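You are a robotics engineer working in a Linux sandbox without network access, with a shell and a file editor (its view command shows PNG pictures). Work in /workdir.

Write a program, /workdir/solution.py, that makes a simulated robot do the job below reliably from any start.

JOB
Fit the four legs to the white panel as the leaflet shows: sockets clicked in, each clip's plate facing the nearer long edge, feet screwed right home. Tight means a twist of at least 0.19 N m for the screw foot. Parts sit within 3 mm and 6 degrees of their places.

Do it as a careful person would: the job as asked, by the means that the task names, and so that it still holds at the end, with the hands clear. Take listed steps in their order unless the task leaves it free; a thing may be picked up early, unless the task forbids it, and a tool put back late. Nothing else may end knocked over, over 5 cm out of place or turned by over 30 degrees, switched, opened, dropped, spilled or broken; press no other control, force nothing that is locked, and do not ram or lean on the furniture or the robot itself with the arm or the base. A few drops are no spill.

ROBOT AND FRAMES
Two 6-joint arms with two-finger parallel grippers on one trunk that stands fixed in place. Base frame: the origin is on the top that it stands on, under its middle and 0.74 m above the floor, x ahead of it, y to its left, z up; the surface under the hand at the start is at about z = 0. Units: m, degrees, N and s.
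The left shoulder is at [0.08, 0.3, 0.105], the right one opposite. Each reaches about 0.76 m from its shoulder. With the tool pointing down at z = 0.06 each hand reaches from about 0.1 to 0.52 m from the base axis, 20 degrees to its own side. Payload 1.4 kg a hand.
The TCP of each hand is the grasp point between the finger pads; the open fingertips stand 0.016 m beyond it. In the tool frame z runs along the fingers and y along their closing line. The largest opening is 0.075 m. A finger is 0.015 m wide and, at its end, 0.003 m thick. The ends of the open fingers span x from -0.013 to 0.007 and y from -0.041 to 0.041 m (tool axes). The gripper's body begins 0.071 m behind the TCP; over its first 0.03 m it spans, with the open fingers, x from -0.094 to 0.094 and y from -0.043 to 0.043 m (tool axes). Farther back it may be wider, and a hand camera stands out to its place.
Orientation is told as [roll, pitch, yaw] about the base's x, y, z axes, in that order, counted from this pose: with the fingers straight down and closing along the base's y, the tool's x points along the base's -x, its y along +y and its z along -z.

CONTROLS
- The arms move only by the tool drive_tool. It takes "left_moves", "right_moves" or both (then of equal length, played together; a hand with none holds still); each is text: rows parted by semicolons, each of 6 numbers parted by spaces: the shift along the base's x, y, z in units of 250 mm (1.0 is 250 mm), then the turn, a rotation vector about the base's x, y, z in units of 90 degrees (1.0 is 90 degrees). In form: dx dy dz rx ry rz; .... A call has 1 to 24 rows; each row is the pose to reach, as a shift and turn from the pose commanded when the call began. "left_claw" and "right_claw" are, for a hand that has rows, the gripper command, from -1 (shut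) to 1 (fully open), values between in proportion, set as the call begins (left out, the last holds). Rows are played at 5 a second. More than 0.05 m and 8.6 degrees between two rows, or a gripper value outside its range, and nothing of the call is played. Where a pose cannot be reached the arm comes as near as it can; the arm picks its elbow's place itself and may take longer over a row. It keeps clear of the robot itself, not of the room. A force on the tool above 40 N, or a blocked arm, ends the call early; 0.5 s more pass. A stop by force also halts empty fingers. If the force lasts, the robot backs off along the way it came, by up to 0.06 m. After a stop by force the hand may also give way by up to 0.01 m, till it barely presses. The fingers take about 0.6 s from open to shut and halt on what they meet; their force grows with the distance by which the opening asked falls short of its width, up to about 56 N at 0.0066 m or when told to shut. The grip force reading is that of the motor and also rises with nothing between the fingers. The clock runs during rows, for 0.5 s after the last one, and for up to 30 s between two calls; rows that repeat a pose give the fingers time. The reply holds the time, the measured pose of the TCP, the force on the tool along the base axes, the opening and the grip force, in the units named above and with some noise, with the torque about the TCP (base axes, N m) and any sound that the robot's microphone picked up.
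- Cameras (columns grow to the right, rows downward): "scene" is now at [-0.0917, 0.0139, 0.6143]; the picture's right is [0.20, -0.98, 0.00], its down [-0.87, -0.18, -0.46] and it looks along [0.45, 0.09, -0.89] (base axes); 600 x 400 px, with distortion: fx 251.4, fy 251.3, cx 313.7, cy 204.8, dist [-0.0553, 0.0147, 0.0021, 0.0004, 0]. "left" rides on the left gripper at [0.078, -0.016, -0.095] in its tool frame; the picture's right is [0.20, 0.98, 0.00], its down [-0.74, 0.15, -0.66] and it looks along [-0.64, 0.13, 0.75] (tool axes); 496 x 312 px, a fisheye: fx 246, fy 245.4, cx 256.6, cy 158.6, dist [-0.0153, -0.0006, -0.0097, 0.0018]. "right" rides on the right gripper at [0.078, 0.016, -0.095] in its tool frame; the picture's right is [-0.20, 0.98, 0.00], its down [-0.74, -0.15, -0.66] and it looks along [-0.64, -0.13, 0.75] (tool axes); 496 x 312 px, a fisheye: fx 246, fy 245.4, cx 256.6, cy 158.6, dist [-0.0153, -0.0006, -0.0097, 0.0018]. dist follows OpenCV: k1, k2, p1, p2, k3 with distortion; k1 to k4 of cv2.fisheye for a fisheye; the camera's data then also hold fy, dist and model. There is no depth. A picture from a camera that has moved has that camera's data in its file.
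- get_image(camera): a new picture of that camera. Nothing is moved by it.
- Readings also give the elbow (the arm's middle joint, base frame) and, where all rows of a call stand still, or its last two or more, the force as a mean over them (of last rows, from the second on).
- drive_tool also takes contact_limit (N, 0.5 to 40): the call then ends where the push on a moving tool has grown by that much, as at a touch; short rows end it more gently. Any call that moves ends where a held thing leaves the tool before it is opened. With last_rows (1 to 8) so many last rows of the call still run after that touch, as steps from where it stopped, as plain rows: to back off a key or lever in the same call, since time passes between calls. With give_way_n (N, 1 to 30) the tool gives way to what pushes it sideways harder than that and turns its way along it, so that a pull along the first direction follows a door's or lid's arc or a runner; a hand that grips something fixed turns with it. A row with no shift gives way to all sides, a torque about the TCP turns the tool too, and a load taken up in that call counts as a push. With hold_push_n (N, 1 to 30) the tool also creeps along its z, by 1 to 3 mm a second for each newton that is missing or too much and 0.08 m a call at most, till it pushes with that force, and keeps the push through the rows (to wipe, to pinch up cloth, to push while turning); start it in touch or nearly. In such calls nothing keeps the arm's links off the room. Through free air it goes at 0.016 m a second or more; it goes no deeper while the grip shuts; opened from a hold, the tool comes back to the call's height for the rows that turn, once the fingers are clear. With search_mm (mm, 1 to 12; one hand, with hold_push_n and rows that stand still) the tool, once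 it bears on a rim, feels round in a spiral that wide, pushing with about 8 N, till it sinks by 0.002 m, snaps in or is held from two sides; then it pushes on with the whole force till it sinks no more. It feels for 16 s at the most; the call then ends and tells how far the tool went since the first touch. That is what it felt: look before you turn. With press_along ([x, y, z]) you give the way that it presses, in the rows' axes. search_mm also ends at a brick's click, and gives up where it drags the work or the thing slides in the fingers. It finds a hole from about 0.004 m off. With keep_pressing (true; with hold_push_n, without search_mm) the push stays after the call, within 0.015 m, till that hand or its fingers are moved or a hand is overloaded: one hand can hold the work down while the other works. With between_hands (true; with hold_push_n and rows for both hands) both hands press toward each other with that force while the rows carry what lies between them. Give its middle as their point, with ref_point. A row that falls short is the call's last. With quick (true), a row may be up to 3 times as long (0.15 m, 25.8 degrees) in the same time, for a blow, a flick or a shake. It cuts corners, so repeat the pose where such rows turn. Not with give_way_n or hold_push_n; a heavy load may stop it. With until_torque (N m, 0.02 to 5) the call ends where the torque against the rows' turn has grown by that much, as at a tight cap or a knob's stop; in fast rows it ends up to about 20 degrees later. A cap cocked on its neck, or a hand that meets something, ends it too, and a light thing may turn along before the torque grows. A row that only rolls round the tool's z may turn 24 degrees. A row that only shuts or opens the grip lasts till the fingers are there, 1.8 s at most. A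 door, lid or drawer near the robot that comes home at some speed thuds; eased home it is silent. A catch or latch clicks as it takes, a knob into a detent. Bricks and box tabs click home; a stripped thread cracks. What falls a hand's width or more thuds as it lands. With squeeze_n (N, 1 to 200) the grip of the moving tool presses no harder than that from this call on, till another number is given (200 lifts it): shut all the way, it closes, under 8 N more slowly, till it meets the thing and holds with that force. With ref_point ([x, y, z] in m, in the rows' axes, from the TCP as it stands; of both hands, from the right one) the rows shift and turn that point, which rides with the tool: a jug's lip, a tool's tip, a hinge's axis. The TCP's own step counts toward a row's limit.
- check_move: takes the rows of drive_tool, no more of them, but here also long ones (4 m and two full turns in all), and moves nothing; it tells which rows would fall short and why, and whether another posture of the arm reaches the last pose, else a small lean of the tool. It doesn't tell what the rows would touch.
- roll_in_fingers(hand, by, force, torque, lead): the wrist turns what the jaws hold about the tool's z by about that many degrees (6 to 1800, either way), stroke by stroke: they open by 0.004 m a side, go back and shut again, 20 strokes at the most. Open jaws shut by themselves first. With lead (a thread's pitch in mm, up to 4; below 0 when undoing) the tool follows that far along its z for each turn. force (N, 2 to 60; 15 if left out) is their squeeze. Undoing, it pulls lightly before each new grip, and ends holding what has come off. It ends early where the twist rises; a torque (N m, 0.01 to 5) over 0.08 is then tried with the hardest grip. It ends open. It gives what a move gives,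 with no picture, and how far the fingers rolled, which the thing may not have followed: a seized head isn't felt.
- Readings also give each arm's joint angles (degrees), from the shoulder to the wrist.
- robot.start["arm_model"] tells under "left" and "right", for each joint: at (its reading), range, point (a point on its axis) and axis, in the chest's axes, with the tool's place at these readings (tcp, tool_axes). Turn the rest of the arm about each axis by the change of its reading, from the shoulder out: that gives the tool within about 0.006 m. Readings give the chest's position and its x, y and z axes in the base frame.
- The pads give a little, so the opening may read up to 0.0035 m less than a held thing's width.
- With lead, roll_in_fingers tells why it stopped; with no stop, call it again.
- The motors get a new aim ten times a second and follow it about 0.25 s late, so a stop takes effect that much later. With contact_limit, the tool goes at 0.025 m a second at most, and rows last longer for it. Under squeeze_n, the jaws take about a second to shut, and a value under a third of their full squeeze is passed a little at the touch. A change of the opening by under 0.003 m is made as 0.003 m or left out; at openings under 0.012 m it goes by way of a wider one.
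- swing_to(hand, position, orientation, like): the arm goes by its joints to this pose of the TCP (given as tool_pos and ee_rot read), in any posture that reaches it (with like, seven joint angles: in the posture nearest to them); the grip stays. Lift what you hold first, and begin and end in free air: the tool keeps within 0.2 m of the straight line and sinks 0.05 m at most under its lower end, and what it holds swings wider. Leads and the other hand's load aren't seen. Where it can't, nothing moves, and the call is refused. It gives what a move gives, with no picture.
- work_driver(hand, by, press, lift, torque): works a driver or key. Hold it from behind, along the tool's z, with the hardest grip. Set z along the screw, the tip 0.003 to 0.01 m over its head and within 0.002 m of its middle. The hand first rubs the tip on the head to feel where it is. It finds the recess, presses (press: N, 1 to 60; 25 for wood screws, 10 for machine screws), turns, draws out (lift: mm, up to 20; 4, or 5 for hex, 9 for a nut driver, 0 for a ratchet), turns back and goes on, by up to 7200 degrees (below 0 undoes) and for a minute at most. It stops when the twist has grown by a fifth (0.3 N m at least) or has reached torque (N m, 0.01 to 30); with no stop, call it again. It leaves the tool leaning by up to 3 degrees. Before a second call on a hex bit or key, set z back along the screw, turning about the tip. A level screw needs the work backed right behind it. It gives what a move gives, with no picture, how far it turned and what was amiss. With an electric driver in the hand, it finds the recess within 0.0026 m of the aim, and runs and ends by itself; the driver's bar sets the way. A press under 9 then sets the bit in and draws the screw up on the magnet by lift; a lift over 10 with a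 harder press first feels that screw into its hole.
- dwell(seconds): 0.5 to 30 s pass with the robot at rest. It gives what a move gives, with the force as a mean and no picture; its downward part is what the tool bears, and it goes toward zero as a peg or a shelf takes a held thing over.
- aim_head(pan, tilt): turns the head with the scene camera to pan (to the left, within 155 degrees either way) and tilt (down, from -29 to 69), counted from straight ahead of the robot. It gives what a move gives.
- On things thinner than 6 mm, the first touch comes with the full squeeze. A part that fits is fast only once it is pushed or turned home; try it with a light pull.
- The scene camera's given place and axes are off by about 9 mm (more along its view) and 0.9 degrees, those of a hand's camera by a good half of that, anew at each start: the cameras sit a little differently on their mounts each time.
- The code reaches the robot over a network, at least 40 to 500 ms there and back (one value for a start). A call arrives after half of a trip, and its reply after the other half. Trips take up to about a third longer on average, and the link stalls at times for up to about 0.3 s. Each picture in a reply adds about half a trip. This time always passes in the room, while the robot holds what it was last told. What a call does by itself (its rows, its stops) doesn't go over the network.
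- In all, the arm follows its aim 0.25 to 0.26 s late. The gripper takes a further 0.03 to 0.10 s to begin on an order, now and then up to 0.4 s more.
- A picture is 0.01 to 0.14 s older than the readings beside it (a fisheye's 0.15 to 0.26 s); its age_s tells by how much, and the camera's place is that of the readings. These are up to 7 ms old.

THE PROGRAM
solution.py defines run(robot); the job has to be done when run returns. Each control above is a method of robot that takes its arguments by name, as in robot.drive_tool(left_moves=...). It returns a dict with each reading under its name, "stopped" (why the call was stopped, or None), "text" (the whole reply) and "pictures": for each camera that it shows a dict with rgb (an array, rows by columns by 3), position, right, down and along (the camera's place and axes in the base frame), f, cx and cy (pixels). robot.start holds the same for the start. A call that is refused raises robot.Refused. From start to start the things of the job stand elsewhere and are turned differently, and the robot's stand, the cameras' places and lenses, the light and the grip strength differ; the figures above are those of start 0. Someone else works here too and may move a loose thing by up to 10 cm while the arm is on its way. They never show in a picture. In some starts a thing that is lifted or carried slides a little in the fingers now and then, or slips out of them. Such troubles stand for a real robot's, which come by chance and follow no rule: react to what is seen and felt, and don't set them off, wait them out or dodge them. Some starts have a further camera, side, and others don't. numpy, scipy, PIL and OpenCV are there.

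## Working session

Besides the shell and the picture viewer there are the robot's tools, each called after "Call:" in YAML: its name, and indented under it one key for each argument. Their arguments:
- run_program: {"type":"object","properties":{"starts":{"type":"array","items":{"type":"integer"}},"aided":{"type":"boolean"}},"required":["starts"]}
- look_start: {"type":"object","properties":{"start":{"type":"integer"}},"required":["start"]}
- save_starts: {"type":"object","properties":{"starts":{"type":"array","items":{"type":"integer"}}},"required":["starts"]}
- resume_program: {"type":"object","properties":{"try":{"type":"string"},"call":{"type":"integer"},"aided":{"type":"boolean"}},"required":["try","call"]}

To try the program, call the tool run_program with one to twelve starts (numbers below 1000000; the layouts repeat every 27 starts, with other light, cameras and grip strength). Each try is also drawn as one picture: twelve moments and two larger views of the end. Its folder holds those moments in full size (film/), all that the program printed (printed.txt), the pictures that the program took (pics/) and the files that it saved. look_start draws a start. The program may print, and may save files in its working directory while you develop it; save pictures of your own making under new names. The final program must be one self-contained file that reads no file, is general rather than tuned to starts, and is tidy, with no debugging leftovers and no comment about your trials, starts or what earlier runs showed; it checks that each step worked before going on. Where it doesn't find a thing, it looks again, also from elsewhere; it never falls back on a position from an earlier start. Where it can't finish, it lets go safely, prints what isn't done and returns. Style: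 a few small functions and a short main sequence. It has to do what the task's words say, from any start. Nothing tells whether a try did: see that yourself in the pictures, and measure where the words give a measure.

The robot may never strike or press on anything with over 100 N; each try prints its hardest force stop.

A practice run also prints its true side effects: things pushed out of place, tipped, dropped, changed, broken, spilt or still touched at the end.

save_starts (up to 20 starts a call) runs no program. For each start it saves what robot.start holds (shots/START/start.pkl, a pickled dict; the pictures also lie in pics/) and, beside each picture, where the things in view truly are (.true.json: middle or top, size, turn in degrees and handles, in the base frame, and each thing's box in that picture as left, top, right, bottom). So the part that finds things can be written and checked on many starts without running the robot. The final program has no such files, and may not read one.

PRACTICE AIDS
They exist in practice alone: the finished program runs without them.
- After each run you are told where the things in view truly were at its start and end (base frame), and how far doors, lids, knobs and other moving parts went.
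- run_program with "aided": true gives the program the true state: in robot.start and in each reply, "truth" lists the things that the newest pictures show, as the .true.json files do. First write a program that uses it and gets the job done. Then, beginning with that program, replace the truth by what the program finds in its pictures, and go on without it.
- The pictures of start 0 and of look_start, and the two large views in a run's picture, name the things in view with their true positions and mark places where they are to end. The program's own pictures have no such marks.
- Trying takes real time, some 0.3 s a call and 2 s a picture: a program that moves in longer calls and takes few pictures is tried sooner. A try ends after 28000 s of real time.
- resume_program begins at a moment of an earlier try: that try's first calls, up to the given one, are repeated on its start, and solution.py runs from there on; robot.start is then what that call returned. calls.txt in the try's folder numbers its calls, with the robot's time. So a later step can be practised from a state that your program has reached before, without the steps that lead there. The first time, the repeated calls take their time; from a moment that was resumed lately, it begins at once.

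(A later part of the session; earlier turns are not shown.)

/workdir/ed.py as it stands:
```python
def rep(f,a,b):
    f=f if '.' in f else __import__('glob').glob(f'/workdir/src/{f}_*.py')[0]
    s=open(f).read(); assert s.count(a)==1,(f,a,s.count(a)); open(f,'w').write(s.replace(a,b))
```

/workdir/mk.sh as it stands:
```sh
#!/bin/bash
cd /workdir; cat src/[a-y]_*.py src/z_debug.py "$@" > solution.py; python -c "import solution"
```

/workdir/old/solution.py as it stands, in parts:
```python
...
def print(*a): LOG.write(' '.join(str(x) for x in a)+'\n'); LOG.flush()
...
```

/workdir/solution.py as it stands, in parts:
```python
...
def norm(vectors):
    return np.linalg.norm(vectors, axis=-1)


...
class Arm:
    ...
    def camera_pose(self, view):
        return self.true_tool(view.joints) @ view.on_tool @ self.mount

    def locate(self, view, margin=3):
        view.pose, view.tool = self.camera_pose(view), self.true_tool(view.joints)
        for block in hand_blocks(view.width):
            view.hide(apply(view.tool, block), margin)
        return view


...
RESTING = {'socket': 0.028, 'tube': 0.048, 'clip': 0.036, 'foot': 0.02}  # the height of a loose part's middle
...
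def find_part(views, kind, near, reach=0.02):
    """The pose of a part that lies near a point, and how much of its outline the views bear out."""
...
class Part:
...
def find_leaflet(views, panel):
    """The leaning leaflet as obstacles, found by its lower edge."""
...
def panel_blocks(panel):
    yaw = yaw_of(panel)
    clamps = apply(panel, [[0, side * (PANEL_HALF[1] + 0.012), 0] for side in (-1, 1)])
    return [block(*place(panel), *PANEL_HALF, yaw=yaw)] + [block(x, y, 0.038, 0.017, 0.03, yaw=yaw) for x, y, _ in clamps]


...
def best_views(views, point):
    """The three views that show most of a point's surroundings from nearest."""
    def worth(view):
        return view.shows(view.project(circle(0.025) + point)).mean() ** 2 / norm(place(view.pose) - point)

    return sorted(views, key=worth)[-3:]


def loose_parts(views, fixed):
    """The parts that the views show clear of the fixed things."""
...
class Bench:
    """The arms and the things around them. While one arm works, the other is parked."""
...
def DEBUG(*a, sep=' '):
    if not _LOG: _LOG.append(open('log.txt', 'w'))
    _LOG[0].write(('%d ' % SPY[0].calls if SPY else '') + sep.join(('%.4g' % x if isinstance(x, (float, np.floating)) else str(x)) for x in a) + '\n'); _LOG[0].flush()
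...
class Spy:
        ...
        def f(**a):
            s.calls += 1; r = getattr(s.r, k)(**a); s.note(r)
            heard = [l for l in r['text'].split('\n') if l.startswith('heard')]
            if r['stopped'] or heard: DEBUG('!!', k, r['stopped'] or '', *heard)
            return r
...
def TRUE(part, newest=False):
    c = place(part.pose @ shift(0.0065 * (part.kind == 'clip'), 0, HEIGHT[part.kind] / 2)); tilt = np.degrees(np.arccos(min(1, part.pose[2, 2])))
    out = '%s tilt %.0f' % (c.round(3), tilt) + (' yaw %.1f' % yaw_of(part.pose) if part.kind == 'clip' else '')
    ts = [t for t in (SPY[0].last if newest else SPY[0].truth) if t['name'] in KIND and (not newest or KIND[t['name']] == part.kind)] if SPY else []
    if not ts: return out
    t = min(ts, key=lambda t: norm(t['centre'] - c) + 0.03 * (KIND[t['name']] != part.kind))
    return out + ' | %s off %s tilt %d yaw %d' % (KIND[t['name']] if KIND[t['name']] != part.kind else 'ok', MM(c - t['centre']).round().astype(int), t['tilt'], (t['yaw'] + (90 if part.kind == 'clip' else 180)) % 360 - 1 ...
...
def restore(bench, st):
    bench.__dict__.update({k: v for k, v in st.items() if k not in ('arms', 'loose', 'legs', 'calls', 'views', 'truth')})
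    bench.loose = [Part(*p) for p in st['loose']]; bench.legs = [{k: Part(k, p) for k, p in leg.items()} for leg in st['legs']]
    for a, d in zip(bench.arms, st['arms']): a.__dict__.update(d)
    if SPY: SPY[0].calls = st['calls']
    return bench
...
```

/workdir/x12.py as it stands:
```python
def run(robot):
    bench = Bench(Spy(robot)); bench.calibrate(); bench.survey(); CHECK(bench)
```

```bash
cd /workdir; for s in 12 5 0 17; do echo == $s; cut -c1-170 runs/024_start$s/log.txt | grep -v '^ *\[' ; done; ls -la runs/024_start12
```

```text
== 12
68 cal 0.2503 2527 [0.3411 0.2484 0.018 ] -0.6161 [[-0.3 -0.1 -0.4 -0.8  0.   0.3  1.1 -1.1  1.1 -0.1 -0.7  0.2 -0.5 -0.6 -0.2 -0.3 -0.1 -0.5  0.9  0. ]
149 leaflet 1.433 4 [0.6163 0.2027 0.    ]
149 site [ 0.172 -0.228] [('tube', np.float64(0.14)), ('socket', np.float64(0.45)), ('foot', np.float64(0.92))]
149 site [0.144 0.068] [('tube', np.float64(0.16)), ('socket', np.float64(0.44)), ('foot', np.float64(0.9))]
149 site [0.44  0.032] [('tube', np.float64(0.13)), ('socket', np.float64(0.46)), ('foot', np.float64(0.84))]
149 site [ 0.4   -0.268] [('tube', np.float64(0.13)), ('socket', np.float64(0.45)), ('foot', np.float64(0.82))]
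149 site [0.272 0.492] [('tube', np.float64(0.22)), ('socket', np.float64(0.72)), ('foot', np.float64(0.64))]
149 site [0.456 0.412] [('tube', np.float64(0.73)), ('socket', np.float64(0.3)), ('foot', np.float64(0.31))]
149 site [0.372 0.732] [('tube', np.float64(0.16)), ('socket', np.float64(0.76)), ('foot', np.float64(0.59))]
149 site [0.42  0.536] [('tube', np.float64(0.12)), ('socket', np.float64(0.63)), ('foot', np.float64(0.36))]
149 site [0.192 0.392] [('tube', np.float64(0.75)), ('socket', np.float64(0.23)), ('foot', np.float64(0.33))]
149 site [ 0.104 -0.236] [('tube', np.float64(0.11)), ('socket', np.float64(0.2)), ('foot', np.float64(0.19))]
149 site [0.104 0.252] [('tube', np.float64(0.14)), ('socket', np.float64(0.22)), ('foot', np.float64(0.17))]
149 site [0.268 0.656] [('tube', np.float64(0.15)), ('socket', np.float64(0.57)), ('foot', np.float64(0.38))]
149 site [0.008 0.268] [('tube', np.float64(0.1)), ('socket', np.float64(0.18)), ('foot', np.float64(0.15))]
149 site [-0.024 -0.048] [('tube', np.float64(0.16)), ('socket', np.float64(0.24)), ('foot', np.float64(0.16))]
149 site [0.208 0.632] [('tube', np.float64(0.67)), ('socket', np.float64(0.23)), ('foot', np.float64(0.27))]
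149 site [-0.024  0.048] [('tube', np.float64(0.21)), ('socket', np.float64(0.25)), ('foot', np.float64(0.17))]
149 site [ 0.    -0.284] [('tube', np.float64(0.13)), ('socket', np.float64(0.13)), ('foot', np.float64(0.13))]
149 site [-0.06   0.064] [('tube', np.float64(0.14)), ('socket', np.float64(0.24)), ('foot', np.float64(0.24))]
149 site [ 0.288 -0.088] [('tube', np.float64(0.26)), ('socket', np.float64(0.33)), ('foot', np.float64(0.3))]
149 site [0.024 0.48 ] [('tube', np.float64(0.82)), ('socket', np.float64(0.24)), ('foot', np.float64(0.19))]
149 site [ 0.372 -0.072] [('tube', np.float64(0.21)), ('socket', np.float64(0.31)), ('foot', np.float64(0.29))]
149 site [ 0.284 -0.08 ] [('clip', np.float64(0.84))]
149 site [ 0.376 -0.084] [('clip', np.float64(0.82))]
149 site [ 0.252 -0.22 ] [('clip', np.float64(0.84))]
149 site [0.256 0.008] [('clip', np.float64(0.82))]
149 site [ 0.076 -0.192] [('clip', np.float64(0.09))]
149 site [ 0.104 -0.368] [('clip', np.float64(0.09))]
149 site [0.104 0.24 ] [('clip', np.float64(0.12))]
149 site [-0.052 -0.012] [('clip', np.float64(0.16))]
149 site [ 0.104 -0.24 ] [('clip', np.float64(0.11))]
149 site [ 0.064 -0.412] [('clip', np.float64(0.09))]
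149 site [0.104 0.376] [('clip', np.float64(0.1))]
149 site [ 0.468 -0.536] [('clip', np.float64(0.06))]
149 site [ 0.556 -0.528] [('clip', np.float64(0.05))]
149 site [-0.016 -0.32 ] [('clip', np.float64(0.16))]
149 survey
   foot [ 0.174 -0.236  0.024] tilt 2 | ok off [2 0 5] tilt 0 yaw -4
   foot [0.146 0.07  0.02 ] tilt 1 | ok off [4 0 1] tilt 0 yaw 170
   foot [0.447 0.033 0.015] tilt 2 | ok off [10 -3 -4] tilt 0 yaw 38
   foot [ 0.404 -0.276  0.024] tilt 4 | ok off [ 2 -4  4] tilt 8 yaw 138
   socket [0.274 0.496 0.035] tilt 1 | ok off [8 1 1] tilt 0 yaw -90
   tube [0.461 0.414 0.044] tilt 0 | ok off [12 -2 -4] tilt 0 yaw -33
   socket [0.374 0.729 0.038] tilt 1 | ok off [11  2  4] tilt 0 yaw 23
   socket [0.431 0.542 0.017] tilt 34 | ok off [17  0 -6] tilt 35 yaw 130
   tube [0.192 0.393 0.047] tilt 0 | ok off [ 7  0 -1] tilt 0 yaw 39
   socket [0.275 0.647 0.037] tilt 1 | ok off [10  2  3] tilt 0 yaw -90
   tube [0.211 0.631 0.051] tilt 1 | ok off [10  2  3] tilt 0 yaw 20
   socket [-0.014  0.037  0.029] tilt 23 | foot off [-156  -33   10] tilt 0 yaw 170
   socket [ 0.289 -0.076  0.021] tilt 22 | clip off [  3  -2 -18] tilt 11 yaw -51
   tube [0.023 0.477 0.047] tilt 0 | ok off [ 9  3 -1] tilt 0 yaw -21
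   socket [ 0.372 -0.084  0.019] tilt 28 | clip off [  7   0 -16] tilt 0 yaw 99
   clip [ 0.26  -0.222  0.037] tilt 1 yaw 179.4 | ok off [ 1 -2  2] tilt 0 yaw -180
   clip [0.263 0.004 0.035] tilt 1 yaw 179.6 | ok off [ 4 -1  0] tilt 0 yaw -180
150 CHECKPOINT
== 5
69 cal 0.2179 2539 [0.2848 0.1018 0.018 ] 0.7689 [[ 0.5  0.3  0.5  0.5  0.3 -0.4  0.2 -3.   0.5 -0.6  0.1 -1.9  0.3 -0.7  0.5  0.5  0.6 -0.9  0.4 -0.1]
153 leaflet 1.598 6 [0.584  0.1101 0.    ]
153 site [ 0.42  -0.084] [('tube', np.float64(0.15)), ('socket', np.float64(0.46)), ('foot', np.float64(0.93))]
153 site [ 0.152 -0.004] [('tube', np.float64(0.25)), ('socket', np.float64(0.47)), ('foot', np.float64(0.92))]
153 site [0.204 0.42 ] [('tube', np.float64(0.22)), ('socket', np.float64(0.72)), ('foot', np.float64(0.56))]
153 site [ 0.336 -0.432] [('tube', np.float64(0.2)), ('socket', np.float64(0.41)), ('foot', np.float64(0.84))]
153 site [ 0.228 -0.488] [('tube', np.float64(0.16)), ('socket', np.float64(0.39)), ('foot', np.float64(0.85))]
153 site [0.204 0.492] [('tube', np.float64(0.19)), ('socket', np.float64(0.74)), ('foot', np.float64(0.63))]
153 site [0.228 0.288] [('tube', np.float64(0.18)), ('socket', np.float64(0.56)), ('foot', np.float64(0.36))]
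153 site [0.352 0.616] [('tube', np.float64(0.69)), ('socket', np.float64(0.23)), ('foot', np.float64(0.21))]
153 site [0.396 0.316] [('tube', np.float64(0.62)), ('socket', np.float64(0.24)), ('foot', np.float64(0.15))]
153 site [0.384 0.532] [('tube', np.float64(0.25)), ('socket', np.float64(0.66)), ('foot', np.float64(0.57))]
153 site [-0.008 -0.56 ] [('tube', np.float64(0.14)), ('socket', np.float64(0.32)), ('foot', np.float64(0.18))]
153 site [-0.028  0.364] [('tube', np.float64(0.82)), ('socket', np.float64(0.25)), ('foot', np.float64(0.21))]
153 site [0.048 0.536] [('tube', np.float64(0.85)), ('socket', np.float64(0.25)), ('foot', np.float64(0.28))]
153 site [-0.024 -0.048] [('tube', np.float64(0.19)), ('socket', np.float64(0.21)), ('foot', np.float64(0.21))]
153 site [ 0.204 -0.364] [('tube', np.float64(0.17)), ('socket', np.float64(0.34)), ('foot', np.float64(0.25))]
153 site [0.016 0.252] [('tube', np.float64(0.08)), ('socket', np.float64(0.15)), ('foot', np.float64(0.2))]
153 site [ 0.2   -0.292] [('tube', np.float64(0.23)), ('socket', np.float64(0.35)), ('foot', np.float64(0.27))]
153 site [ 0.104 -0.256] [('tube', np.float64(0.17)), ('socket', np.float64(0.19)), ('foot', np.float64(0.21))]
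153 site [ 0.244 -0.14 ] [('tube', np.float64(0.18)), ('socket', np.float64(0.3)), ('foot', np.float64(0.31))]
153 site [ 0.2  -0.22] [('tube', np.float64(0.12)), ('socket', np.float64(0.34)), ('foot', np.float64(0.28))]
153 site [0.104 0.244] [('tube', np.float64(0.09)), ('socket', np.float64(0.17)), ('foot', np.float64(0.25))]
153 site [-0.06  -0.084] [('tube', np.float64(0.16)), ('socket', np.float64(0.27)), ('foot', np.float64(0.17))]
153 site [-0.024  0.048] [('tube', np.float64(0.2)), ('socket', np.float64(0.24)), ('foot', np.float64(0.26))]
153 site [ 0.104 -0.344] [('tube', np.float64(0.15)), ('socket', np.float64(0.21)), ('foot', np.float64(0.16))]
153 site [0.084 0.192] [('tube', np.float64(0.16)), ('socket', np.float64(0.11)), ('foot', np.float64(0.14))]
153 site [ 0.204 -0.296] [('clip', np.float64(0.27))]
153 site [ 0.204 -0.22 ] [('clip', np.float64(0.91))]
153 site [ 0.076 -0.192] [('clip', np.float64(0.08))]
153 site [ 0.248 -0.144] [('clip', np.float64(0.5))]
153 site [ 0.104 -0.376] [('clip', np.float64(0.08))]
153 site [ 0.204 -0.372] [('clip', np.float64(0.32))]
153 site [0.104 0.356] [('clip', np.float64(0.08))]
153 site [ 0.104 -0.236] [('clip', np.float64(0.11))]
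153 site [0.104 0.24 ] [('clip', np.float64(0.12))]
153 site [ 0.148 -0.004] [('clip', np.float64(0.14))]
153 site [-0.048 -0.024] [('clip', np.float64(0.26))]
153 survey
   foot [ 0.425 -0.088  0.021] tilt 0 | ok off [4 2 2] tilt 0 yaw -72
   foot [ 0.15  -0.004  0.023] tilt 1 | ok off [3 1 4] tilt 0 yaw 135
   socket [0.21  0.422 0.035] tilt 1 | ok off [-5  2  1] tilt 0 yaw -90
   foot [ 0.341 -0.44   0.025] tilt 2 | ok off [ 8 -1  6] tilt 0 yaw 38
   foot [ 0.231 -0.495  0.024] tilt 1 | ok off [ 8 -1  5] tilt 0 yaw -84
   socket [0.21  0.497 0.036] tilt 0 | ok off [-6  2  2] tilt 0 yaw -90
   socket [0.228 0.292 0.018] tilt 38 | ok off [-3  1 -4] tilt 37 yaw -171
   tube [0.355 0.619 0.047] tilt 1 | ok off [-7  6 -1] tilt 0 yaw 151
   tube [0.394 0.319 0.049] tilt 0 | ok off [-7  6  1] tilt 0 yaw -42
   socket [0.387 0.542 0.021] tilt 1 | ok off [-6  5  1] tilt 0 yaw -44
   socket [-0.001 -0.548  0.039] tilt 48 | foot off [-225  -54   20] tilt 0 yaw -84
   tube [-0.022  0.364  0.047] tilt 0 | ok off [-4 -1 -1] tilt 0 yaw 134
   tube [0.054 0.538 0.048] tilt 0 | ok off [-6  1  0] tilt 0 yaw 78
   socket [ 0.215 -0.365  0.018] tilt 21 | clip off [  6   5 -17] tilt 0 yaw -90
   socket [ 0.213 -0.291  0.019] tilt 21 | clip off [  4   4 -16] tilt 0 yaw -90
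   foot [ 0.258 -0.146  0.016] tilt 11 | clip off [  4   0 -19] tilt 0 yaw -83
   socket [ 0.21  -0.217  0.019] tilt 19 | clip off [  2   0 -16] tilt 0 yaw -86
   socket [-0.061 -0.075  0.029] tilt 16 | foot off [-208  -70   10] tilt 0 yaw 135
   foot [-0.01   0.033  0.016] tilt 9 | ok off [-157   38   -4] tilt 0 yaw 135
   clip [-0.031 -0.019  0.035] tilt 15 yaw 130.1 | foot off [-178  -14   16] tilt 0 yaw 45
154 CHECKPOINT
== 0
69 cal 0.2562 2430 [0.3426 0.1517 0.018 ] -0.7337 [[-0.6  0.6 -1.6 -0.7 -1.3  1.1 -0.1  0.5  0.7 -1.5  0.7 -2.4  0.1 -0.4  0.1 -0.5 -1.1 -0.9 -0.8 -0.1]
153 leaflet 1.587 -16 [0.6488 0.0334 0.    ]
153 site [ 0.216 -0.008] [('tube', np.float64(0.27)), ('socket', np.float64(0.45)), ('foot', np.float64(0.84))]
153 site [ 0.412 -0.08 ] [('tube', np.float64(0.19)), ('socket', np.float64(0.42)), ('foot', np.float64(0.67))]
153 site [0.18  0.424] [('tube', np.float64(0.25)), ('socket', np.float64(0.72)), ('foot', np.float64(0.61))]
153 site [0.368 0.476] [('tube', np.float64(0.19)), ('socket', np.float64(0.74)), ('foot', np.float64(0.6))]
153 site [ 0.432 -0.272] [('tube', np.float64(0.13)), ('socket', np.float64(0.45)), ('foot', np.float64(0.89))]
153 site [ 0.368 -0.432] [('tube', np.float64(0.12)), ('socket', np.float64(0.43)), ('foot', np.float64(0.91))]
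153 site [0.272 0.628] [('tube', np.float64(0.21)), ('socket', np.float64(0.74)), ('foot', np.float64(0.58))]
153 site [0.496 0.548] [('tube', np.float64(0.76)), ('socket', np.float64(0.27)), ('foot', np.float64(0.34))]
153 site [0.408 0.68 ] [('tube', np.float64(0.69)), ('socket', np.float64(0.25)), ('foot', np.float64(0.27))]
153 site [0.3   0.324] [('tube', np.float64(0.28)), ('socket', np.float64(0.52)), ('foot', np.float64(0.38))]
153 site [0.104 0.256] [('tube', np.float64(0.15)), ('socket', np.float64(0.16)), ('foot', np.float64(0.18))]
153 site [0.132 0.192] [('tube', np.float64(0.89)), ('socket', np.float64(0.24)), ('foot', np.float64(0.19))]
153 site [0.2   0.704] [('tube', np.float64(0.83)), ('socket', np.float64(0.25)), ('foot', np.float64(0.26))]
153 site [-0.012  0.052] [('tube', np.float64(0.17)), ('socket', np.float64(0.23)), ('foot', np.float64(0.3))]
153 site [ 0.252 -0.096] [('tube', np.float64(0.16)), ('socket', np.float64(0.34)), ('foot', np.float64(0.25))]
153 site [ 0.104 -0.256] [('tube', np.float64(0.17)), ('socket', np.float64(0.26)), ('foot', np.float64(0.24))]
153 site [ 0.248 -0.24 ] [('tube', np.float64(0.16)), ('socket', np.float64(0.32)), ('foot', np.float64(0.3))]
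153 site [ 0.    -0.284] [('tube', np.float64(0.12)), ('socket', np.float64(0.14)), ('foot', np.float64(0.13))]
153 site [-0.032 -0.044] [('tube', np.float64(0.14)), ('socket', np.float64(0.34)), ('foot', np.float64(0.24))]
153 site [ 0.264 -0.184] [('tube', np.float64(0.19)), ('socket', np.float64(0.33)), ('foot', np.float64(0.31))]
153 site [0.524 0.636] [('tube', np.float64(0.26)), ('socket', np.float64(0.17)), ('foot', np.float64(0.15))]
153 site [-0.008 -0.488] [('tube', np.float64(0.18)), ('socket', np.float64(0.22)), ('foot', np.float64(0.13))]
153 site [ 0.076 -0.192] [('clip', np.float64(0.12))]
153 site [0.104 0.372] [('clip', np.float64(0.1))]
153 site [ 0.256 -0.088] [('clip', np.float64(0.9))]
153 site [ 0.252 -0.24 ] [('clip', np.float64(0.88))]
153 site [ 0.252 -0.172] [('clip', np.float64(0.31))]
153 site [ 0.104 -0.236] [('clip', np.float64(0.12))]
153 site [ 0.104 -0.372] [('clip', np.float64(0.09))]
153 site [0.104 0.244] [('clip', np.float64(0.13))]
153 site [ 0.296 -0.324] [('clip', np.float64(0.71))]
153 site [0.096 0.176] [('clip', np.float64(0.2))]
153 site [-0.052 -0.012] [('clip', np.float64(0.16))]
153 site [ 0.064 -0.412] [('clip', np.float64(0.15))]
153 site [-0.004 -0.308] [('clip', np.float64(0.16))]
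153 survey
   foot [ 0.214 -0.012  0.023] tilt 1 | ok off [6 4 4] tilt 0 yaw 143
   foot [ 0.414 -0.084  0.02 ] tilt 3 | ok off [5 1 0] tilt 8 yaw 80
   socket [0.179 0.425 0.02 ] tilt 1 | ok off [10  5  0] tilt 0 yaw 172
   socket [0.369 0.475 0.034] tilt 1 | ok off [12  2  0] tilt 0 yaw 44
   foot [ 0.439 -0.28   0.02 ] tilt 1 | ok off [4 0 1] tilt 0 yaw 100
   foot [ 0.369 -0.442  0.022] tilt 1 | ok off [0 0 3] tilt 0 yaw -101
   socket [0.277 0.625 0.034] tilt 1 | ok off [12  5  0] tilt 0 yaw -90
   tube [0.495 0.547 0.046] tilt 1 | ok off [13  3 -2] tilt 0 yaw 68
   tube [0.407 0.683 0.045] tilt 1 | ok off [14  6 -3] tilt 0 yaw 156
   socket [0.302 0.331 0.017] tilt 31 | ok off [ 9  2 -3] tilt 29 yaw -53
   tube [0.132 0.193 0.045] tilt 0 | ok off [ 7  4 -3] tilt 0 yaw -131
   tube [0.201 0.703 0.047] tilt 1 | ok off [12  7 -1] tilt 0 yaw 146
   foot [0.001 0.042 0.012] tilt 6 | ok off [-208   58   -7] tilt 0 yaw 143
   socket [ 0.261 -0.093  0.021] tilt 21 | clip off [  2   2 -14] tilt 0 yaw -90
   socket [ 0.08  -0.269  0.01 ] tilt 38 | clip off [-179  -24  -25] tilt 0 yaw -90
   socket [ 0.261 -0.244  0.021] tilt 31 | clip off [  2   1 -14] tilt 0 yaw -90
   socket [-0.04  -0.044  0.034] tilt 16 | foot off [-248  -28   15] tilt 0 yaw 143
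   socket [ 0.265 -0.173  0.025] tilt 19 | clip off [  3  -2 -10] tilt 0 yaw -80
   tube [0.532 0.648 0.025] tilt 1 | ok off [ 50 104 -23] tilt 0 yaw 68
   clip [ 0.289 -0.332  0.039] tilt 7 yaw 82.5 | ok off [2 1 1] tilt 9 yaw 84
154 CHECKPOINT
== 17
69 cal 0.2266 2586 [0.3352 0.1016 0.018 ] 0.3799 [[-0.2  0.5  0.9 -0.3 -1.1 -0.2  0.2 -1.4  0.9 -0.3 -0.1 -1.7  0.6 -1.2 -0.3 -0.2 -0.4  0.3 -0.1 -0.8]
153 leaflet 1.542 18 [0.6438 0.0738 0.    ]
153 site [ 0.156 -0.244] [('tube', np.float64(0.17)), ('socket', np.float64(0.49)), ('foot', np.float64(0.93))]
153 site [ 0.428 -0.34 ] [('tube', np.float64(0.13)), ('socket', np.float64(0.48)), ('foot', np.float64(0.73))]
153 site [ 0.148 -0.084] [('tube', np.float64(0.16)), ('socket', np.float64(0.45)), ('foot', np.float64(0.89))]
153 site [ 0.428 -0.168] [('tube', np.float64(0.13)), ('socket', np.float64(0.41)), ('foot', np.float64(0.76))]
153 site [0.308 0.64 ] [('tube', np.float64(0.17)), ('socket', np.float64(0.67)), ('foot', np.float64(0.49))]
153 site [0.192 0.332] [('tube', np.float64(0.17)), ('socket', np.float64(0.57)), ('foot', np.float64(0.41))]
153 site [0.512 0.524] [('tube', np.float64(0.81)), ('socket', np.float64(0.25)), ('foot', np.float64(0.32))]
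153 site [0.476 0.368] [('tube', np.float64(0.82)), ('socket', np.float64(0.27)), ('foot', np.float64(0.27))]
153 site [0.2   0.416] [('tube', np.float64(0.23)), ('socket', np.float64(0.71)), ('foot', np.float64(0.53))]
153 site [0.26 0.5 ] [('tube', np.float64(0.19)), ('socket', np.float64(0.77)), ('foot', np.float64(0.66))]
153 site [0.408 0.468] [('tube', np.float64(0.67)), ('socket', np.float64(0.26)), ('foot', np.float64(0.26))]
153 site [ 0.104 -0.24 ] [('tube', np.float64(0.11)), ('socket', np.float64(0.21)), ('foot', np.float64(0.15))]
153 site [0.068 0.508] [('tube', np.float64(0.87)), ('socket', np.float64(0.27)), ('foot', np.float64(0.25))]
153 site [ 0.252 -0.292] [('tube', np.float64(0.22)), ('socket', np.float64(0.34)), ('foot', np.float64(0.27))]
153 site [-0.016 -0.56 ] [('tube', np.float64(0.17)), ('socket', np.float64(0.25)), ('foot', np.float64(0.17))]
153 site [0.016 0.256] [('tube', np.float64(0.1)), ('socket', np.float64(0.2)), ('foot', np.float64(0.1))]
153 site [ 0.252 -0.368] [('tube', np.float64(0.24)), ('socket', np.float64(0.37)), ('foot', np.float64(0.27))]
153 site [0.104 0.244] [('tube', np.float64(0.1)), ('socket', np.float64(0.26)), ('foot', np.float64(0.26))]
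153 site [ 0.264 -0.236] [('tube', np.float64(0.28)), ('socket', np.float64(0.33)), ('foot', np.float64(0.27))]
153 site [-0.036 -0.04 ] [('tube', np.float64(0.15)), ('socket', np.float64(0.25)), ('foot', np.float64(0.24))]
153 site [ 0.248 -0.14 ] [('tube', np.float64(0.18)), ('socket', np.float64(0.33)), ('foot', np.float64(0.28))]
153 site [-0.064 -0.56 ] [('tube', np.float64(0.16)), ('socket', np.float64(0.22)), ('foot', np.float64(0.19))]
153 site [-0.024  0.048] [('tube', np.float64(0.2)), ('socket', np.float64(0.22)), ('foot', np.float64(0.2))]
153 site [ 0.104 -0.344] [('tube', np.float64(0.17)), ('socket', np.float64(0.19)), ('foot', np.float64(0.16))]
153 site [ 0.    -0.284] [('tube', np.float64(0.11)), ('socket', np.float64(0.11)), ('foot', np.float64(0.14))]
153 site [0.508 0.456] [('tube', np.float64(0.16)), ('socket', np.float64(0.13)), ('foot', np.float64(0.12))]
153 site [ 0.104 -0.376] [('clip', np.float64(0.08))]
153 site [ 0.256 -0.292] [('clip', np.float64(0.3))]
153 site [ 0.252 -0.224] [('clip', np.float64(0.31))]
153 site [ 0.252 -0.144] [('clip', np.float64(0.27))]
153 site [ 0.076 -0.192] [('clip', np.float64(0.1))]
153 site [0.104 0.356] [('clip', np.float64(0.09))]
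153 site [ 0.104 -0.24 ] [('clip', np.float64(0.14))]
153 site [ 0.068 -0.412] [('clip', np.float64(0.13))]
153 site [ 0.252 -0.368] [('clip', np.float64(0.29))]
153 site [0.104 0.236] [('clip', np.float64(0.15))]
153 site [ 0.156 -0.248] [('clip', np.float64(0.15))]
153 site [-0.052 -0.012] [('clip', np.float64(0.18))]
153 site [ 0.    -0.316] [('clip', np.float64(0.13))]
153 site [0.068 0.412] [('clip', np.float64(0.13))]
153 survey
   foot [ 0.159 -0.248  0.026] tilt 1 | ok off [5 0 7] tilt 0 yaw -148
   foot [ 0.429 -0.339  0.023] tilt 3 | ok off [5 0 4] tilt 0 yaw 76
   foot [ 0.15  -0.085  0.022] tilt 1 | ok off [2 0 3] tilt 0 yaw 98
   foot [ 0.434 -0.175  0.02 ] tilt 1 | ok off [4 1 1] tilt 0 yaw 26
   socket [0.308 0.643 0.021] tilt 1 | ok off [-4  3  1] tilt 0 yaw 67
   socket [0.197 0.332 0.022] tilt 32 | ok off [1 1 2] tilt 29 yaw 39
   tube [0.512 0.525 0.047] tilt 1 | ok off [-2  6 -1] tilt 0 yaw -113
   tube [0.478 0.365 0.046] tilt 1 | ok off [ 2  2 -2] tilt 0 yaw 44
   socket [0.205 0.419 0.024] tilt 36 | ok off [0 2 2] tilt 35 yaw -118
   socket [0.263 0.498 0.037] tilt 0 | ok off [-2  2  3] tilt 0 yaw -90
   tube [0.409 0.467 0.048] tilt 0 | ok off [-2  3  0] tilt 0 yaw 156
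   tube [0.071 0.509 0.049] tilt 0 | ok off [-2  3  1] tilt 0 yaw -152
   socket [ 0.266 -0.284  0.019] tilt 30 | clip off [  5  10 -16] tilt 0 yaw -93
   socket [-0.037 -0.564  0.036] tilt 36 | clip off [-296 -194    1] tilt 0 yaw -90
   socket [ 0.259 -0.373  0.021] tilt 30 | clip off [  0  -3 -14] tilt 0 yaw -90
   foot [0.076 0.227 0.004] tilt 8 | socket off [-120 -104  -16] tilt 29 yaw 39
   socket [ 0.268 -0.219  0.021] tilt 9 | clip off [  6   2 -14] tilt 0 yaw -88
   socket [-0.02  -0.02   0.026] tilt 45 | foot off [-168   65    7] tilt 0 yaw 98
   socket [ 0.26  -0.145  0.022] tilt 20 | clip off [  1   0 -14] tilt 0 yaw -90
154 CHECKPOINT
total 12960
drwxr-xr-x  4 agent agent     4096 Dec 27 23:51 .
drwxr-xr-x 35 agent agent     4096 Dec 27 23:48 ..
-rw-r--r--  1 agent agent     3217 Jan  1  1970 calls.txt
drwxr-xr-x  2 agent agent     4096 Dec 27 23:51 film
-rw-r--r--  1 agent agent  1538757 Jan  1  1970 film.png
-rw-r--r--  1 agent agent     4709 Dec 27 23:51 log.txt
drwxr-xr-x  2 agent agent     4096 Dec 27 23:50 pics
-rw-r--r--  1 agent agent        0 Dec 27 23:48 printed.txt
-rw-r--r--  1 agent agent    49817 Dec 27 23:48 solution.py
-rw-r--r--  1 agent agent     5878 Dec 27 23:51 state_150.pkl
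-rw-r--r--  1 agent agent 11637680 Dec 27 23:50 survey_149.pkl
```

```bash
cd /workdir; python - <<'E'
from ed import rep
rep('h',"""    found = []
    for spot, kinds in sites:
        near = best_views(views, [*spot, 0.03])
        fits = [(find_part(near, kind, [*spot, RESTING[kind]], 0.012), kind) for kind in kinds]
        (pose, score), kind = max(fits, key=lambda fit: fit[0][1])
        DEBUG('site', spot, [(k, round(f[1], 2)) for f, k in fits])
        part = Part(kind, pose)
        if score > 0.25 and all(norm((part.middle - other.middle)[:2]) > 0.035 for other in found):
            found.append(part)
    return found
""","""    fits, found = [], []
    for spot, kinds in sites:
        near = best_views(views, [*spot, 0.03])
        fits += [(*find_part(near, kind, [*spot, RESTING[kind]], 0.02 if kind == 'clip' else 0.012), kind) for kind in kinds]
    for pose, score, kind in sorted(fits, key=lambda fit: -fit[1]):
        part = Part(kind, pose)
        if score > 0.4 and all(norm((part.middle - other.middle)[:2]) > 0.035 for other in found):
            DEBUG('site', kind, score, TRUE(part))
            found.append(part)
    return found
""")
E
cat > t14.py <<'E'
import solution as S, off, pickle, glob, sys, time, numpy as np, types
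from solution import *
def load(path):
    st=pickle.load(open(path,'rb')); b=restore(Bench(off.R0),st)
    S.SPY[:]=[types.SimpleNamespace(truth=st['truth'],last=st['truth'],calls=0)]
    views=[]
    for d in st['views']:
        v=off.fat(d); arm=min(b.arms,key=lambda a:np.abs(a.camera_pose(v)-v.pose).max()); views.append(arm.locate(v))
    return b,views
if __name__=='__main__':
  for p in sys.argv[1:]:
    b,views=load(p); t=time.time(); print('==',p)
    S.DEBUG=lambda *a,**k: print(*[round(x,2) if isinstance(x,float) else x for x in a],**k)
    fixed=panel_blocks(b.panel)+find_leaflet(views,b.panel)
    P=loose_parts(views,fixed); print(len(P),time.time()-t)
E
./mk.sh x12.py; python t14.py runs/024_start*/survey_*.pkl
```

```text
== runs/024_start0/survey_153.pkl
leaflet 1.5868535 -16 [0.6488 0.0334 0.    ]
site foot 0.91 [ 0.369 -0.442  0.022] tilt 1 | ok off [0 0 3] tilt 0 yaw -101
site clip 0.9 [ 0.263 -0.092  0.036] tilt 1 yaw 179.4 | ok off [4 3 1] tilt 0 yaw -180
site foot 0.89 [ 0.439 -0.28   0.02 ] tilt 1 | ok off [4 0 1] tilt 0 yaw 100
site tube 0.89 [0.132 0.193 0.045] tilt 0 | ok off [ 7  4 -3] tilt 0 yaw -131
site clip 0.88 [ 0.261 -0.242  0.034] tilt 1 yaw 179.6 | ok off [ 2  3 -1] tilt 0 yaw -180
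site foot 0.84 [ 0.214 -0.012  0.023] tilt 1 | ok off [6 4 4] tilt 0 yaw 143
site tube 0.83 [0.201 0.703 0.047] tilt 1 | ok off [12  7 -1] tilt 0 yaw 146
site clip 0.82 [ 0.265 -0.168  0.035] tilt 1 yaw -171.0 | ok off [3 3 0] tilt 0 yaw -170
site tube 0.76 [0.495 0.547 0.046] tilt 1 | ok off [13  3 -2] tilt 0 yaw 68
site socket 0.74 [0.369 0.475 0.034] tilt 1 | ok off [12  2  0] tilt 0 yaw 44
site socket 0.74 [0.277 0.625 0.034] tilt 1 | ok off [12  5  0] tilt 0 yaw -90
site socket 0.72 [0.179 0.425 0.02 ] tilt 1 | ok off [10  5  0] tilt 0 yaw 172
site clip 0.71 [ 0.289 -0.332  0.039] tilt 7 yaw 82.5 | ok off [2 1 1] tilt 9 yaw 84
site tube 0.69 [0.407 0.683 0.045] tilt 1 | ok off [14  6 -3] tilt 0 yaw 156
site foot 0.67 [ 0.414 -0.084  0.02 ] tilt 3 | ok off [5 1 0] tilt 8 yaw 80
site socket 0.52 [0.302 0.331 0.017] tilt 31 | ok off [ 9  2 -3] tilt 29 yaw -53
16 16.931102514266968
== runs/024_start12/survey_149.pkl
leaflet 1.4330535 4 [0.6163 0.2027 0.    ]
site foot 0.92 [ 0.174 -0.236  0.024] tilt 2 | ok off [2 0 5] tilt 0 yaw -4
site foot 0.9 [0.146 0.07  0.02 ] tilt 1 | ok off [4 0 1] tilt 0 yaw 170
site foot 0.84 [0.447 0.033 0.015] tilt 2 | ok off [10 -3 -4] tilt 0 yaw 38
site clip 0.84 [ 0.29  -0.075  0.039] tilt 9 yaw -140.9 | ok off [ 4 -1  0] tilt 11 yaw -141
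site clip 0.84 [ 0.26  -0.222  0.037] tilt 1 yaw 179.4 | ok off [ 1 -2  2] tilt 0 yaw -180
site tube 0.82 [0.023 0.477 0.047] tilt 0 | ok off [ 9  3 -1] tilt 0 yaw -21
site clip 0.82 [ 0.369 -0.086  0.036] tilt 0 yaw 8.6 | ok off [ 4 -2  1] tilt 0 yaw 9
site foot 0.82 [ 0.404 -0.276  0.024] tilt 4 | ok off [ 2 -4  4] tilt 8 yaw 138
site clip 0.82 [0.263 0.004 0.035] tilt 1 yaw 179.6 | ok off [ 4 -1  0] tilt 0 yaw -180
site socket 0.76 [0.374 0.729 0.038] tilt 1 | ok off [11  2  4] tilt 0 yaw 23
site tube 0.75 [0.192 0.393 0.047] tilt 0 | ok off [ 7  0 -1] tilt 0 yaw 39
site tube 0.73 [0.461 0.414 0.044] tilt 0 | ok off [12 -2 -4] tilt 0 yaw -33
site socket 0.72 [0.274 0.496 0.035] tilt 1 | ok off [8 1 1] tilt 0 yaw -90
site tube 0.67 [0.211 0.631 0.051] tilt 1 | ok off [10  2  3] tilt 0 yaw 20
site socket 0.63 [0.431 0.542 0.017] tilt 34 | ok off [17  0 -6] tilt 35 yaw 130
site socket 0.57 [0.275 0.647 0.037] tilt 1 | ok off [10  2  3] tilt 0 yaw -90
16 17.349783182144165
== runs/024_start17/survey_153.pkl
leaflet 1.5419875 18 [0.6438 0.0738 0.    ]
site clip 0.94 [ 0.263 -0.37   0.038] tilt 1 yaw -179.7 | ok off [4 0 3] tilt 0 yaw -180
site foot 0.93 [ 0.159 -0.248  0.026] tilt 1 | ok off [5 0 7] tilt 0 yaw -148
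site clip 0.93 [ 0.265 -0.294  0.037] tilt 0 yaw 177.9 | ok off [4 0 2] tilt 0 yaw 177
site clip 0.9 [ 0.261 -0.145  0.035] tilt 1 yaw -179.9 | ok off [2 0 0] tilt 0 yaw -180
site foot 0.89 [ 0.15  -0.085  0.022] tilt 1 | ok off [2 0 3] tilt 0 yaw 98
site tube 0.87 [0.071 0.509 0.049] tilt 0 | ok off [-2  3  1] tilt 0 yaw -152
site clip 0.87 [ 0.264 -0.22   0.036] tilt 1 yaw -177.6 | ok off [2 1 1] tilt 0 yaw -178
site tube 0.82 [0.478 0.365 0.046] tilt 1 | ok off [ 2  2 -2] tilt 0 yaw 44
site tube 0.81 [0.512 0.525 0.047] tilt 1 | ok off [-2  6 -1] tilt 0 yaw -113
site socket 0.77 [0.263 0.498 0.037] tilt 0 | ok off [-2  2  3] tilt 0 yaw -90
site foot 0.76 [ 0.434 -0.175  0.02 ] tilt 1 | ok off [4 1 1] tilt 0 yaw 26
site foot 0.73 [ 0.429 -0.339  0.023] tilt 3 | ok off [5 0 4] tilt 0 yaw 76
site socket 0.71 [0.205 0.419 0.024] tilt 36 | ok off [0 2 2] tilt 35 yaw -118
site tube 0.67 [0.409 0.467 0.048] tilt 0 | ok off [-2  3  0] tilt 0 yaw 156
site socket 0.67 [0.308 0.643 0.021] tilt 1 | ok off [-4  3  1] tilt 0 yaw 67
site socket 0.57 [0.197 0.332 0.022] tilt 32 | ok off [1 1 2] tilt 29 yaw 39
16 19.32677912712097
== runs/024_start5/survey_153.pkl
leaflet 1.5976571 6 [0.584  0.1101 0.    ]
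site foot 0.93 [ 0.425 -0.088  0.021] tilt 0 | ok off [4 2 2] tilt 0 yaw -72
site foot 0.92 [ 0.15  -0.004  0.023] tilt 1 | ok off [3 1 4] tilt 0 yaw 135
site clip 0.92 [ 0.256 -0.145  0.035] tilt 1 yaw -172.7 | ok off [2 1 0] tilt 0 yaw -173
site clip 0.91 [ 0.211 -0.217  0.035] tilt 0 yaw -174.8 | ok off [3 0 0] tilt 0 yaw -176
site clip 0.9 [ 0.214 -0.294  0.036] tilt 0 yaw -179.1 | ok off [5 0 1] tilt 0 yaw -180
site clip 0.87 [ 0.215 -0.371  0.037] tilt 1 yaw -179.2 | ok off [ 6 -1  2] tilt 0 yaw -180
site foot 0.85 [ 0.231 -0.495  0.024] tilt 1 | ok off [ 8 -1  5] tilt 0 yaw -84
site tube 0.85 [0.054 0.538 0.048] tilt 0 | ok off [-6  1  0] tilt 0 yaw 78
site foot 0.84 [ 0.341 -0.44   0.025] tilt 2 | ok off [ 8 -1  6] tilt 0 yaw 38
site tube 0.82 [-0.022  0.364  0.047] tilt 0 | ok off [-4 -1 -1] tilt 0 yaw 134
site socket 0.74 [0.21  0.497 0.036] tilt 0 | ok off [-6  2  2] tilt 0 yaw -90
site socket 0.72 [0.21  0.422 0.035] tilt 1 | ok off [-5  2  1] tilt 0 yaw -90
site tube 0.69 [0.355 0.619 0.047] tilt 1 | ok off [-7  6 -1] tilt 0 yaw 151
site socket 0.66 [0.387 0.542 0.021] tilt 1 | ok off [-6  5  1] tilt 0 yaw -44
site tube 0.62 [0.394 0.319 0.049] tilt 0 | ok off [-7  6  1] tilt 0 yaw -42
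site socket 0.56 [0.228 0.292 0.018] tilt 38 | ok off [-3  1 -4] tilt 37 yaw -171
16 18.086105346679688
```

```bash
cd /workdir; cat x5.py; echo ------; cat x7a.py; echo -----; cat x7.py
```

```text
def save_state(left, right, panel, **more):
    DUMP('state', dict(panel=panel, arms={a.side: {k: v for k, v in a.__dict__.items() if k not in ('robot', 'reply')} for a in (left, right)}, **more))
def load_state(robot, path):
    st = pickle.load(open(path, 'rb')); arms = [Arm(robot, s) for s in ('left', 'right')]
    for a in arms: a.__dict__.update(st['arms'][a.side])
    return arms[0], arms[1], st['panel'], st
def note(arm, tag, ref=None):
    r = arm.reply; s = arm.side; T = arm.tool
    extra = [l for l in r['text'].split('\n') if not l.startswith(('t:', 'left', 'right', 'chest', 'head'))]
    DEBUG(tag, 't', r['t'], ((place(T) - (0 if ref is None else place(ref))) * 1000).round(1), '' if ref is None else turn_between(ref, T).round(1), 'F', r[s + '_wrist_force'], 'M', r[s + '_torque'], 'w %.1f g' % (arm.width * 1000), r[s + '_gripper_force'], r['stopped'] or '', *extra)
SHOTS = []
def snap(arm, tag=''):
    v = arm.look(); SHOTS.append(dict(slim(v), who=arm.side, tag=tag)); return v
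def true_of(robot, kind, near):
    c = [t for t in robot.last if KIND.get(t['name']) == kind]
    t = min(c, key=lambda t: norm(np.array(t['centre']) - near)) if c else None
    return t and (t['centre'], t['tilt'], t['yaw'])
def xpick(arm, kind, near, blocks, lean, squeeze=200):
    pose = shift(*near) @ shift(z=-HEIGHT[kind] / 2); views = []
    if kind == 'clip': pose = pose @ turn(z=arm.yaw_hint - 90)
    for k in range(2):
        risk = grasp_risks(arm, kind, pose, blocks, 0.05) + abs(LEANS - lean)[:, None] * 0.3
        i = np.unravel_index(risk.argmin(), risk.shape); G = grasps(kind)[i]; DEBUG('grasp', kind, LEANS[i[0]], SPINS[i[1]], risk[i])
        assert np.isfinite(risk[i])
        if k == 0: arm.grip(opening(kind)); travel(arm, arm.readings_for(backed(pose @ G, 0.09)), blocks + Part(kind, pose).blocks())
        else: arm.follow(arm.line_to(backed(pose @ G, 0.05)))
        views.append(snap(arm, 'pick'))
        new, score = find_part(views, kind, place(pose @ shift(z=HEIGHT[kind] / 2)))
        pose = new if kind == 'clip' else new @ turn(z=0); DEBUG('found', place(pose), pose[:3, 2], score)
    risk = grasp_risks(arm, kind, pose, blocks, 0.05) + norm(turn_between(arm.tool, (pose @ grasps(kind)).reshape(-1, 4, 4))).reshape(risk.shape) * 0.3
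    i = np.unravel_index(risk.argmin(), risk.shape); G = grasps(kind)[i]
    arm.follow(arm.line_to(backed(pose @ G, 0.03))); arm.settle(backed(pose @ G, 0.03), 0.0015)
    arm.follow(arm.line_to(pose @ G), step=0.01); arm.settle(pose @ G); note(arm, 'at grasp', pose @ G); snap(arm, 'grasp')
    arm.grip(0, squeeze); note(arm, 'shut', pose @ G)
    held = inv(arm.tool) @ pose
    arm.follow(arm.line_to(shift(z=0.05) @ arm.tool), step=0.02); note(arm, 'lifted', pose @ G)
    v = snap(arm, 'held'); P, sc = refine([v], kind, v.tool @ held, [0.002] * 3 + [2, 2, 3 * (kind == 'clip')])
    DEBUG('held', place(held) * 1000, place(inv(v.tool) @ P) * 1000, turn_between(held, inv(v.tool) @ P), sc)
    return held, LEANS[i[0]]
def xhover(arm, kind, held, target, blocks, up):
    """goes over the target; gives the tool pose at the target"""
    tools = target @ turn(z=SPINS if kind != 'clip' else np.zeros(1)) @ inv(held)
    risk = risks(arm, [shift(z=up) @ tools, shift(z=up - 0.02) @ tools], blocks, arm.width); tool = tools[risk.argmin()]; DEBUG('place risk', risk.min(), arm.readings_for(tool))
    assert np.isfinite(risk.min())
    b = Part(kind, held).balls(); load = np.c_[apply(held, b[:, :3]), b[:, 3]]
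    high = arm.readings_for(shift(z=up + 0.015) @ tool)
    travel(arm, high, blocks, load); arm.follow(arm.line_to(shift(z=up) @ tool)); arm.settle(shift(z=up) @ tool); note(arm, 'hover', tool)
    return tool
------
KP = np.array([80, 80, 80, 10, 10, 10.])
def note2(arm, tag, ref):
    note(arm, tag, ref); DEBUG('      lead', (arm.aim - arm.joints).round(2), 'mean', arm.reply.get(arm.side + '_mean force'))
def checkpoint(robot, name, left, right, panel, **more):
    left.drive([left.aim]); DEBUG('CHECKPOINT', name, 'call', robot.calls)
    DUMP('state_' + name, dict(panel=panel, calls=robot.calls, arms={a.side: {k: v for k, v in a.__dict__.items() if k not in ('robot', 'reply')} for a in (left, right)}, **more))
def hide_part(v, kind, pose, margin=3):
    for piece in PROFILES.get(kind, [[(0.035, 0), (0.035, 0.018)]]): v.hide(apply(pose, np.vstack([circle(r, z) for r, z in piece])), margin)

def resume(robot, path):
    robot = Spy(robot); left, right, panel, st = load_state(robot, '/workdir/runs/' + path + '.pkl'); robot.calls = st['calls']
    return robot, left, right, panel, st
def release(arm, kind, up):
    arm.grip(opening(kind)); note(arm, 'opened'); T = arm.tool
    for h in 0.004, 0.012: arm.step_to(shift(z=h) @ T)
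    arm.follow(arm.line_to(shift(z=up) @ T), step=0.02); note(arm, 'away', T)
def push(arm, f, point, rows=3, **o):
    aim = arm.joints + arm.lead(arm.joints, point, [0, 0, -f])
    arm.drive(np.vstack([np.linspace(arm.aim, aim, rows + 1)[1:], aim]), **o)
def nearest(truth, kind, p):
    return min((t for t in truth if KIND.get(t['name']) == kind), key=lambda t: norm(np.array(t['centre'][:2]) - p))
def loaded(arm, tools, point, force, twist=0):
    aims = []
    for q in arm.readings_for(tools):
        T = arm.true_tool(q + np.vstack([np.zeros(6), 0.01 * np.eye(6)])); at = place(T @ point)
        aims.append(q + np.degrees(((at[1:] - at[0]) @ force / np.radians(0.01) + turn_between(T[0], T[1:])[:, 2] / 0.01 * twist) / KP))
    return np.array(aims)
def twist_of(arm, leg):
    about = lambda a: leg @ turn(z=a) @ inv(leg) @ arm.tool
    rates = (arm.readings_for(about(-0.5)) - arm.readings_for(about(0.5)))
    return (KP * np.radians(arm.aim - arm.joints)) @ rates
-----
KP = np.array([80, 80, 80, 10, 10, 10.])
def note2(arm, tag, ref):
    note(arm, tag, ref); DEBUG('      lead', (arm.aim - arm.joints).round(2), 'mean', arm.reply.get(arm.side + '_mean force'))
def checkpoint(robot, name, left, right, panel, **more):
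    left.drive([left.aim]); DEBUG('CHECKPOINT', name, 'call', robot.calls)
    DUMP('state_' + name, dict(panel=panel, calls=robot.calls, arms={a.side: {k: v for k, v in a.__dict__.items() if k not in ('robot', 'reply')} for a in (left, right)}, **more))
def hide_part(v, kind, pose, margin=3):
    for piece in PROFILES.get(kind, [[(0.035, 0), (0.035, 0.018)]]): v.hide(apply(pose, np.vstack([circle(r, z) for r, z in piece])), margin)
def run(robot):
    robot = Spy(robot)
    left, right, panel = setup(robot); arm = left
    try:
        travel(left, park(left), UNSEEN); head_view(robot, 20, 55); truth = list(robot.truth)
        t = min((t for t in truth if t['name'] == 'leg socket' and t['tilt'] == 0), key=lambda t: norm(np.array(t['centre']) - [0.26, 0.5, 0]))
        B = true_blocks(truth, t)
        held, lean = xpick(arm, 'socket', np.array(t['centre']), B, 10)
        target = panel @ shift(*HOLES[1]) @ shift(z=-0.0125)
        tool = xhover(arm, 'socket', held, target, B, 0.045)
        v = snap(arm, 'hover')
        P, sc = refine([v], 'socket', v.tool @ held, [0.002] * 3 + [2, 2, 0]); DEBUG('held', place(inv(v.tool) @ P) * 1000, turn_between(held, inv(v.tool) @ P), sc)
        hide_part(v, 'socket', v.tool @ held)
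        P, sc = refine([v], 'panel', panel, [0.003] * 3 + [0.4] * 3); DEBUG('hole', (apply(P, HOLES) - apply(panel, HOLES))[1] * 1000, turn_between(panel, P), sc)
        tool = P @ inv(panel) @ tool
        checkpoint(robot, 'hover', left, right, panel, held=held, tool=tool, truth=truth)
        for h in 36, 28, 22, 18, 15, 13, 11, 9, 7, 5, 3, 1:
            arm.step_to(shift(z=h / 1000) @ tool); note2(arm, 'down %d' % h, tool)
            if arm.force[2] > 3: break
        checkpoint(robot, 'touch', left, right, panel, held=held, tool=tool, truth=truth)
        snap(arm, 'touch'); DEBUG(true_of(robot, 'socket', place(target)))
        for f in 4, 8, 12, 16, 20, 24, 28, 32, 10, 0:
            arm.drive([arm.joints + np.degrees(arm.torques([0, 0, -f], place(arm.tool @ held)) / KP)] * 3); note2(arm, 'push %d' % f, tool)
            if arm.reply['stopped']: break
        snap(arm, 'pressed'); DEBUG(true_of(robot, 'socket', place(target)))
        checkpoint(robot, 'pressed', left, right, panel, held=held, tool=tool, truth=truth)
    finally: DUMP('shots', SHOTS)
```

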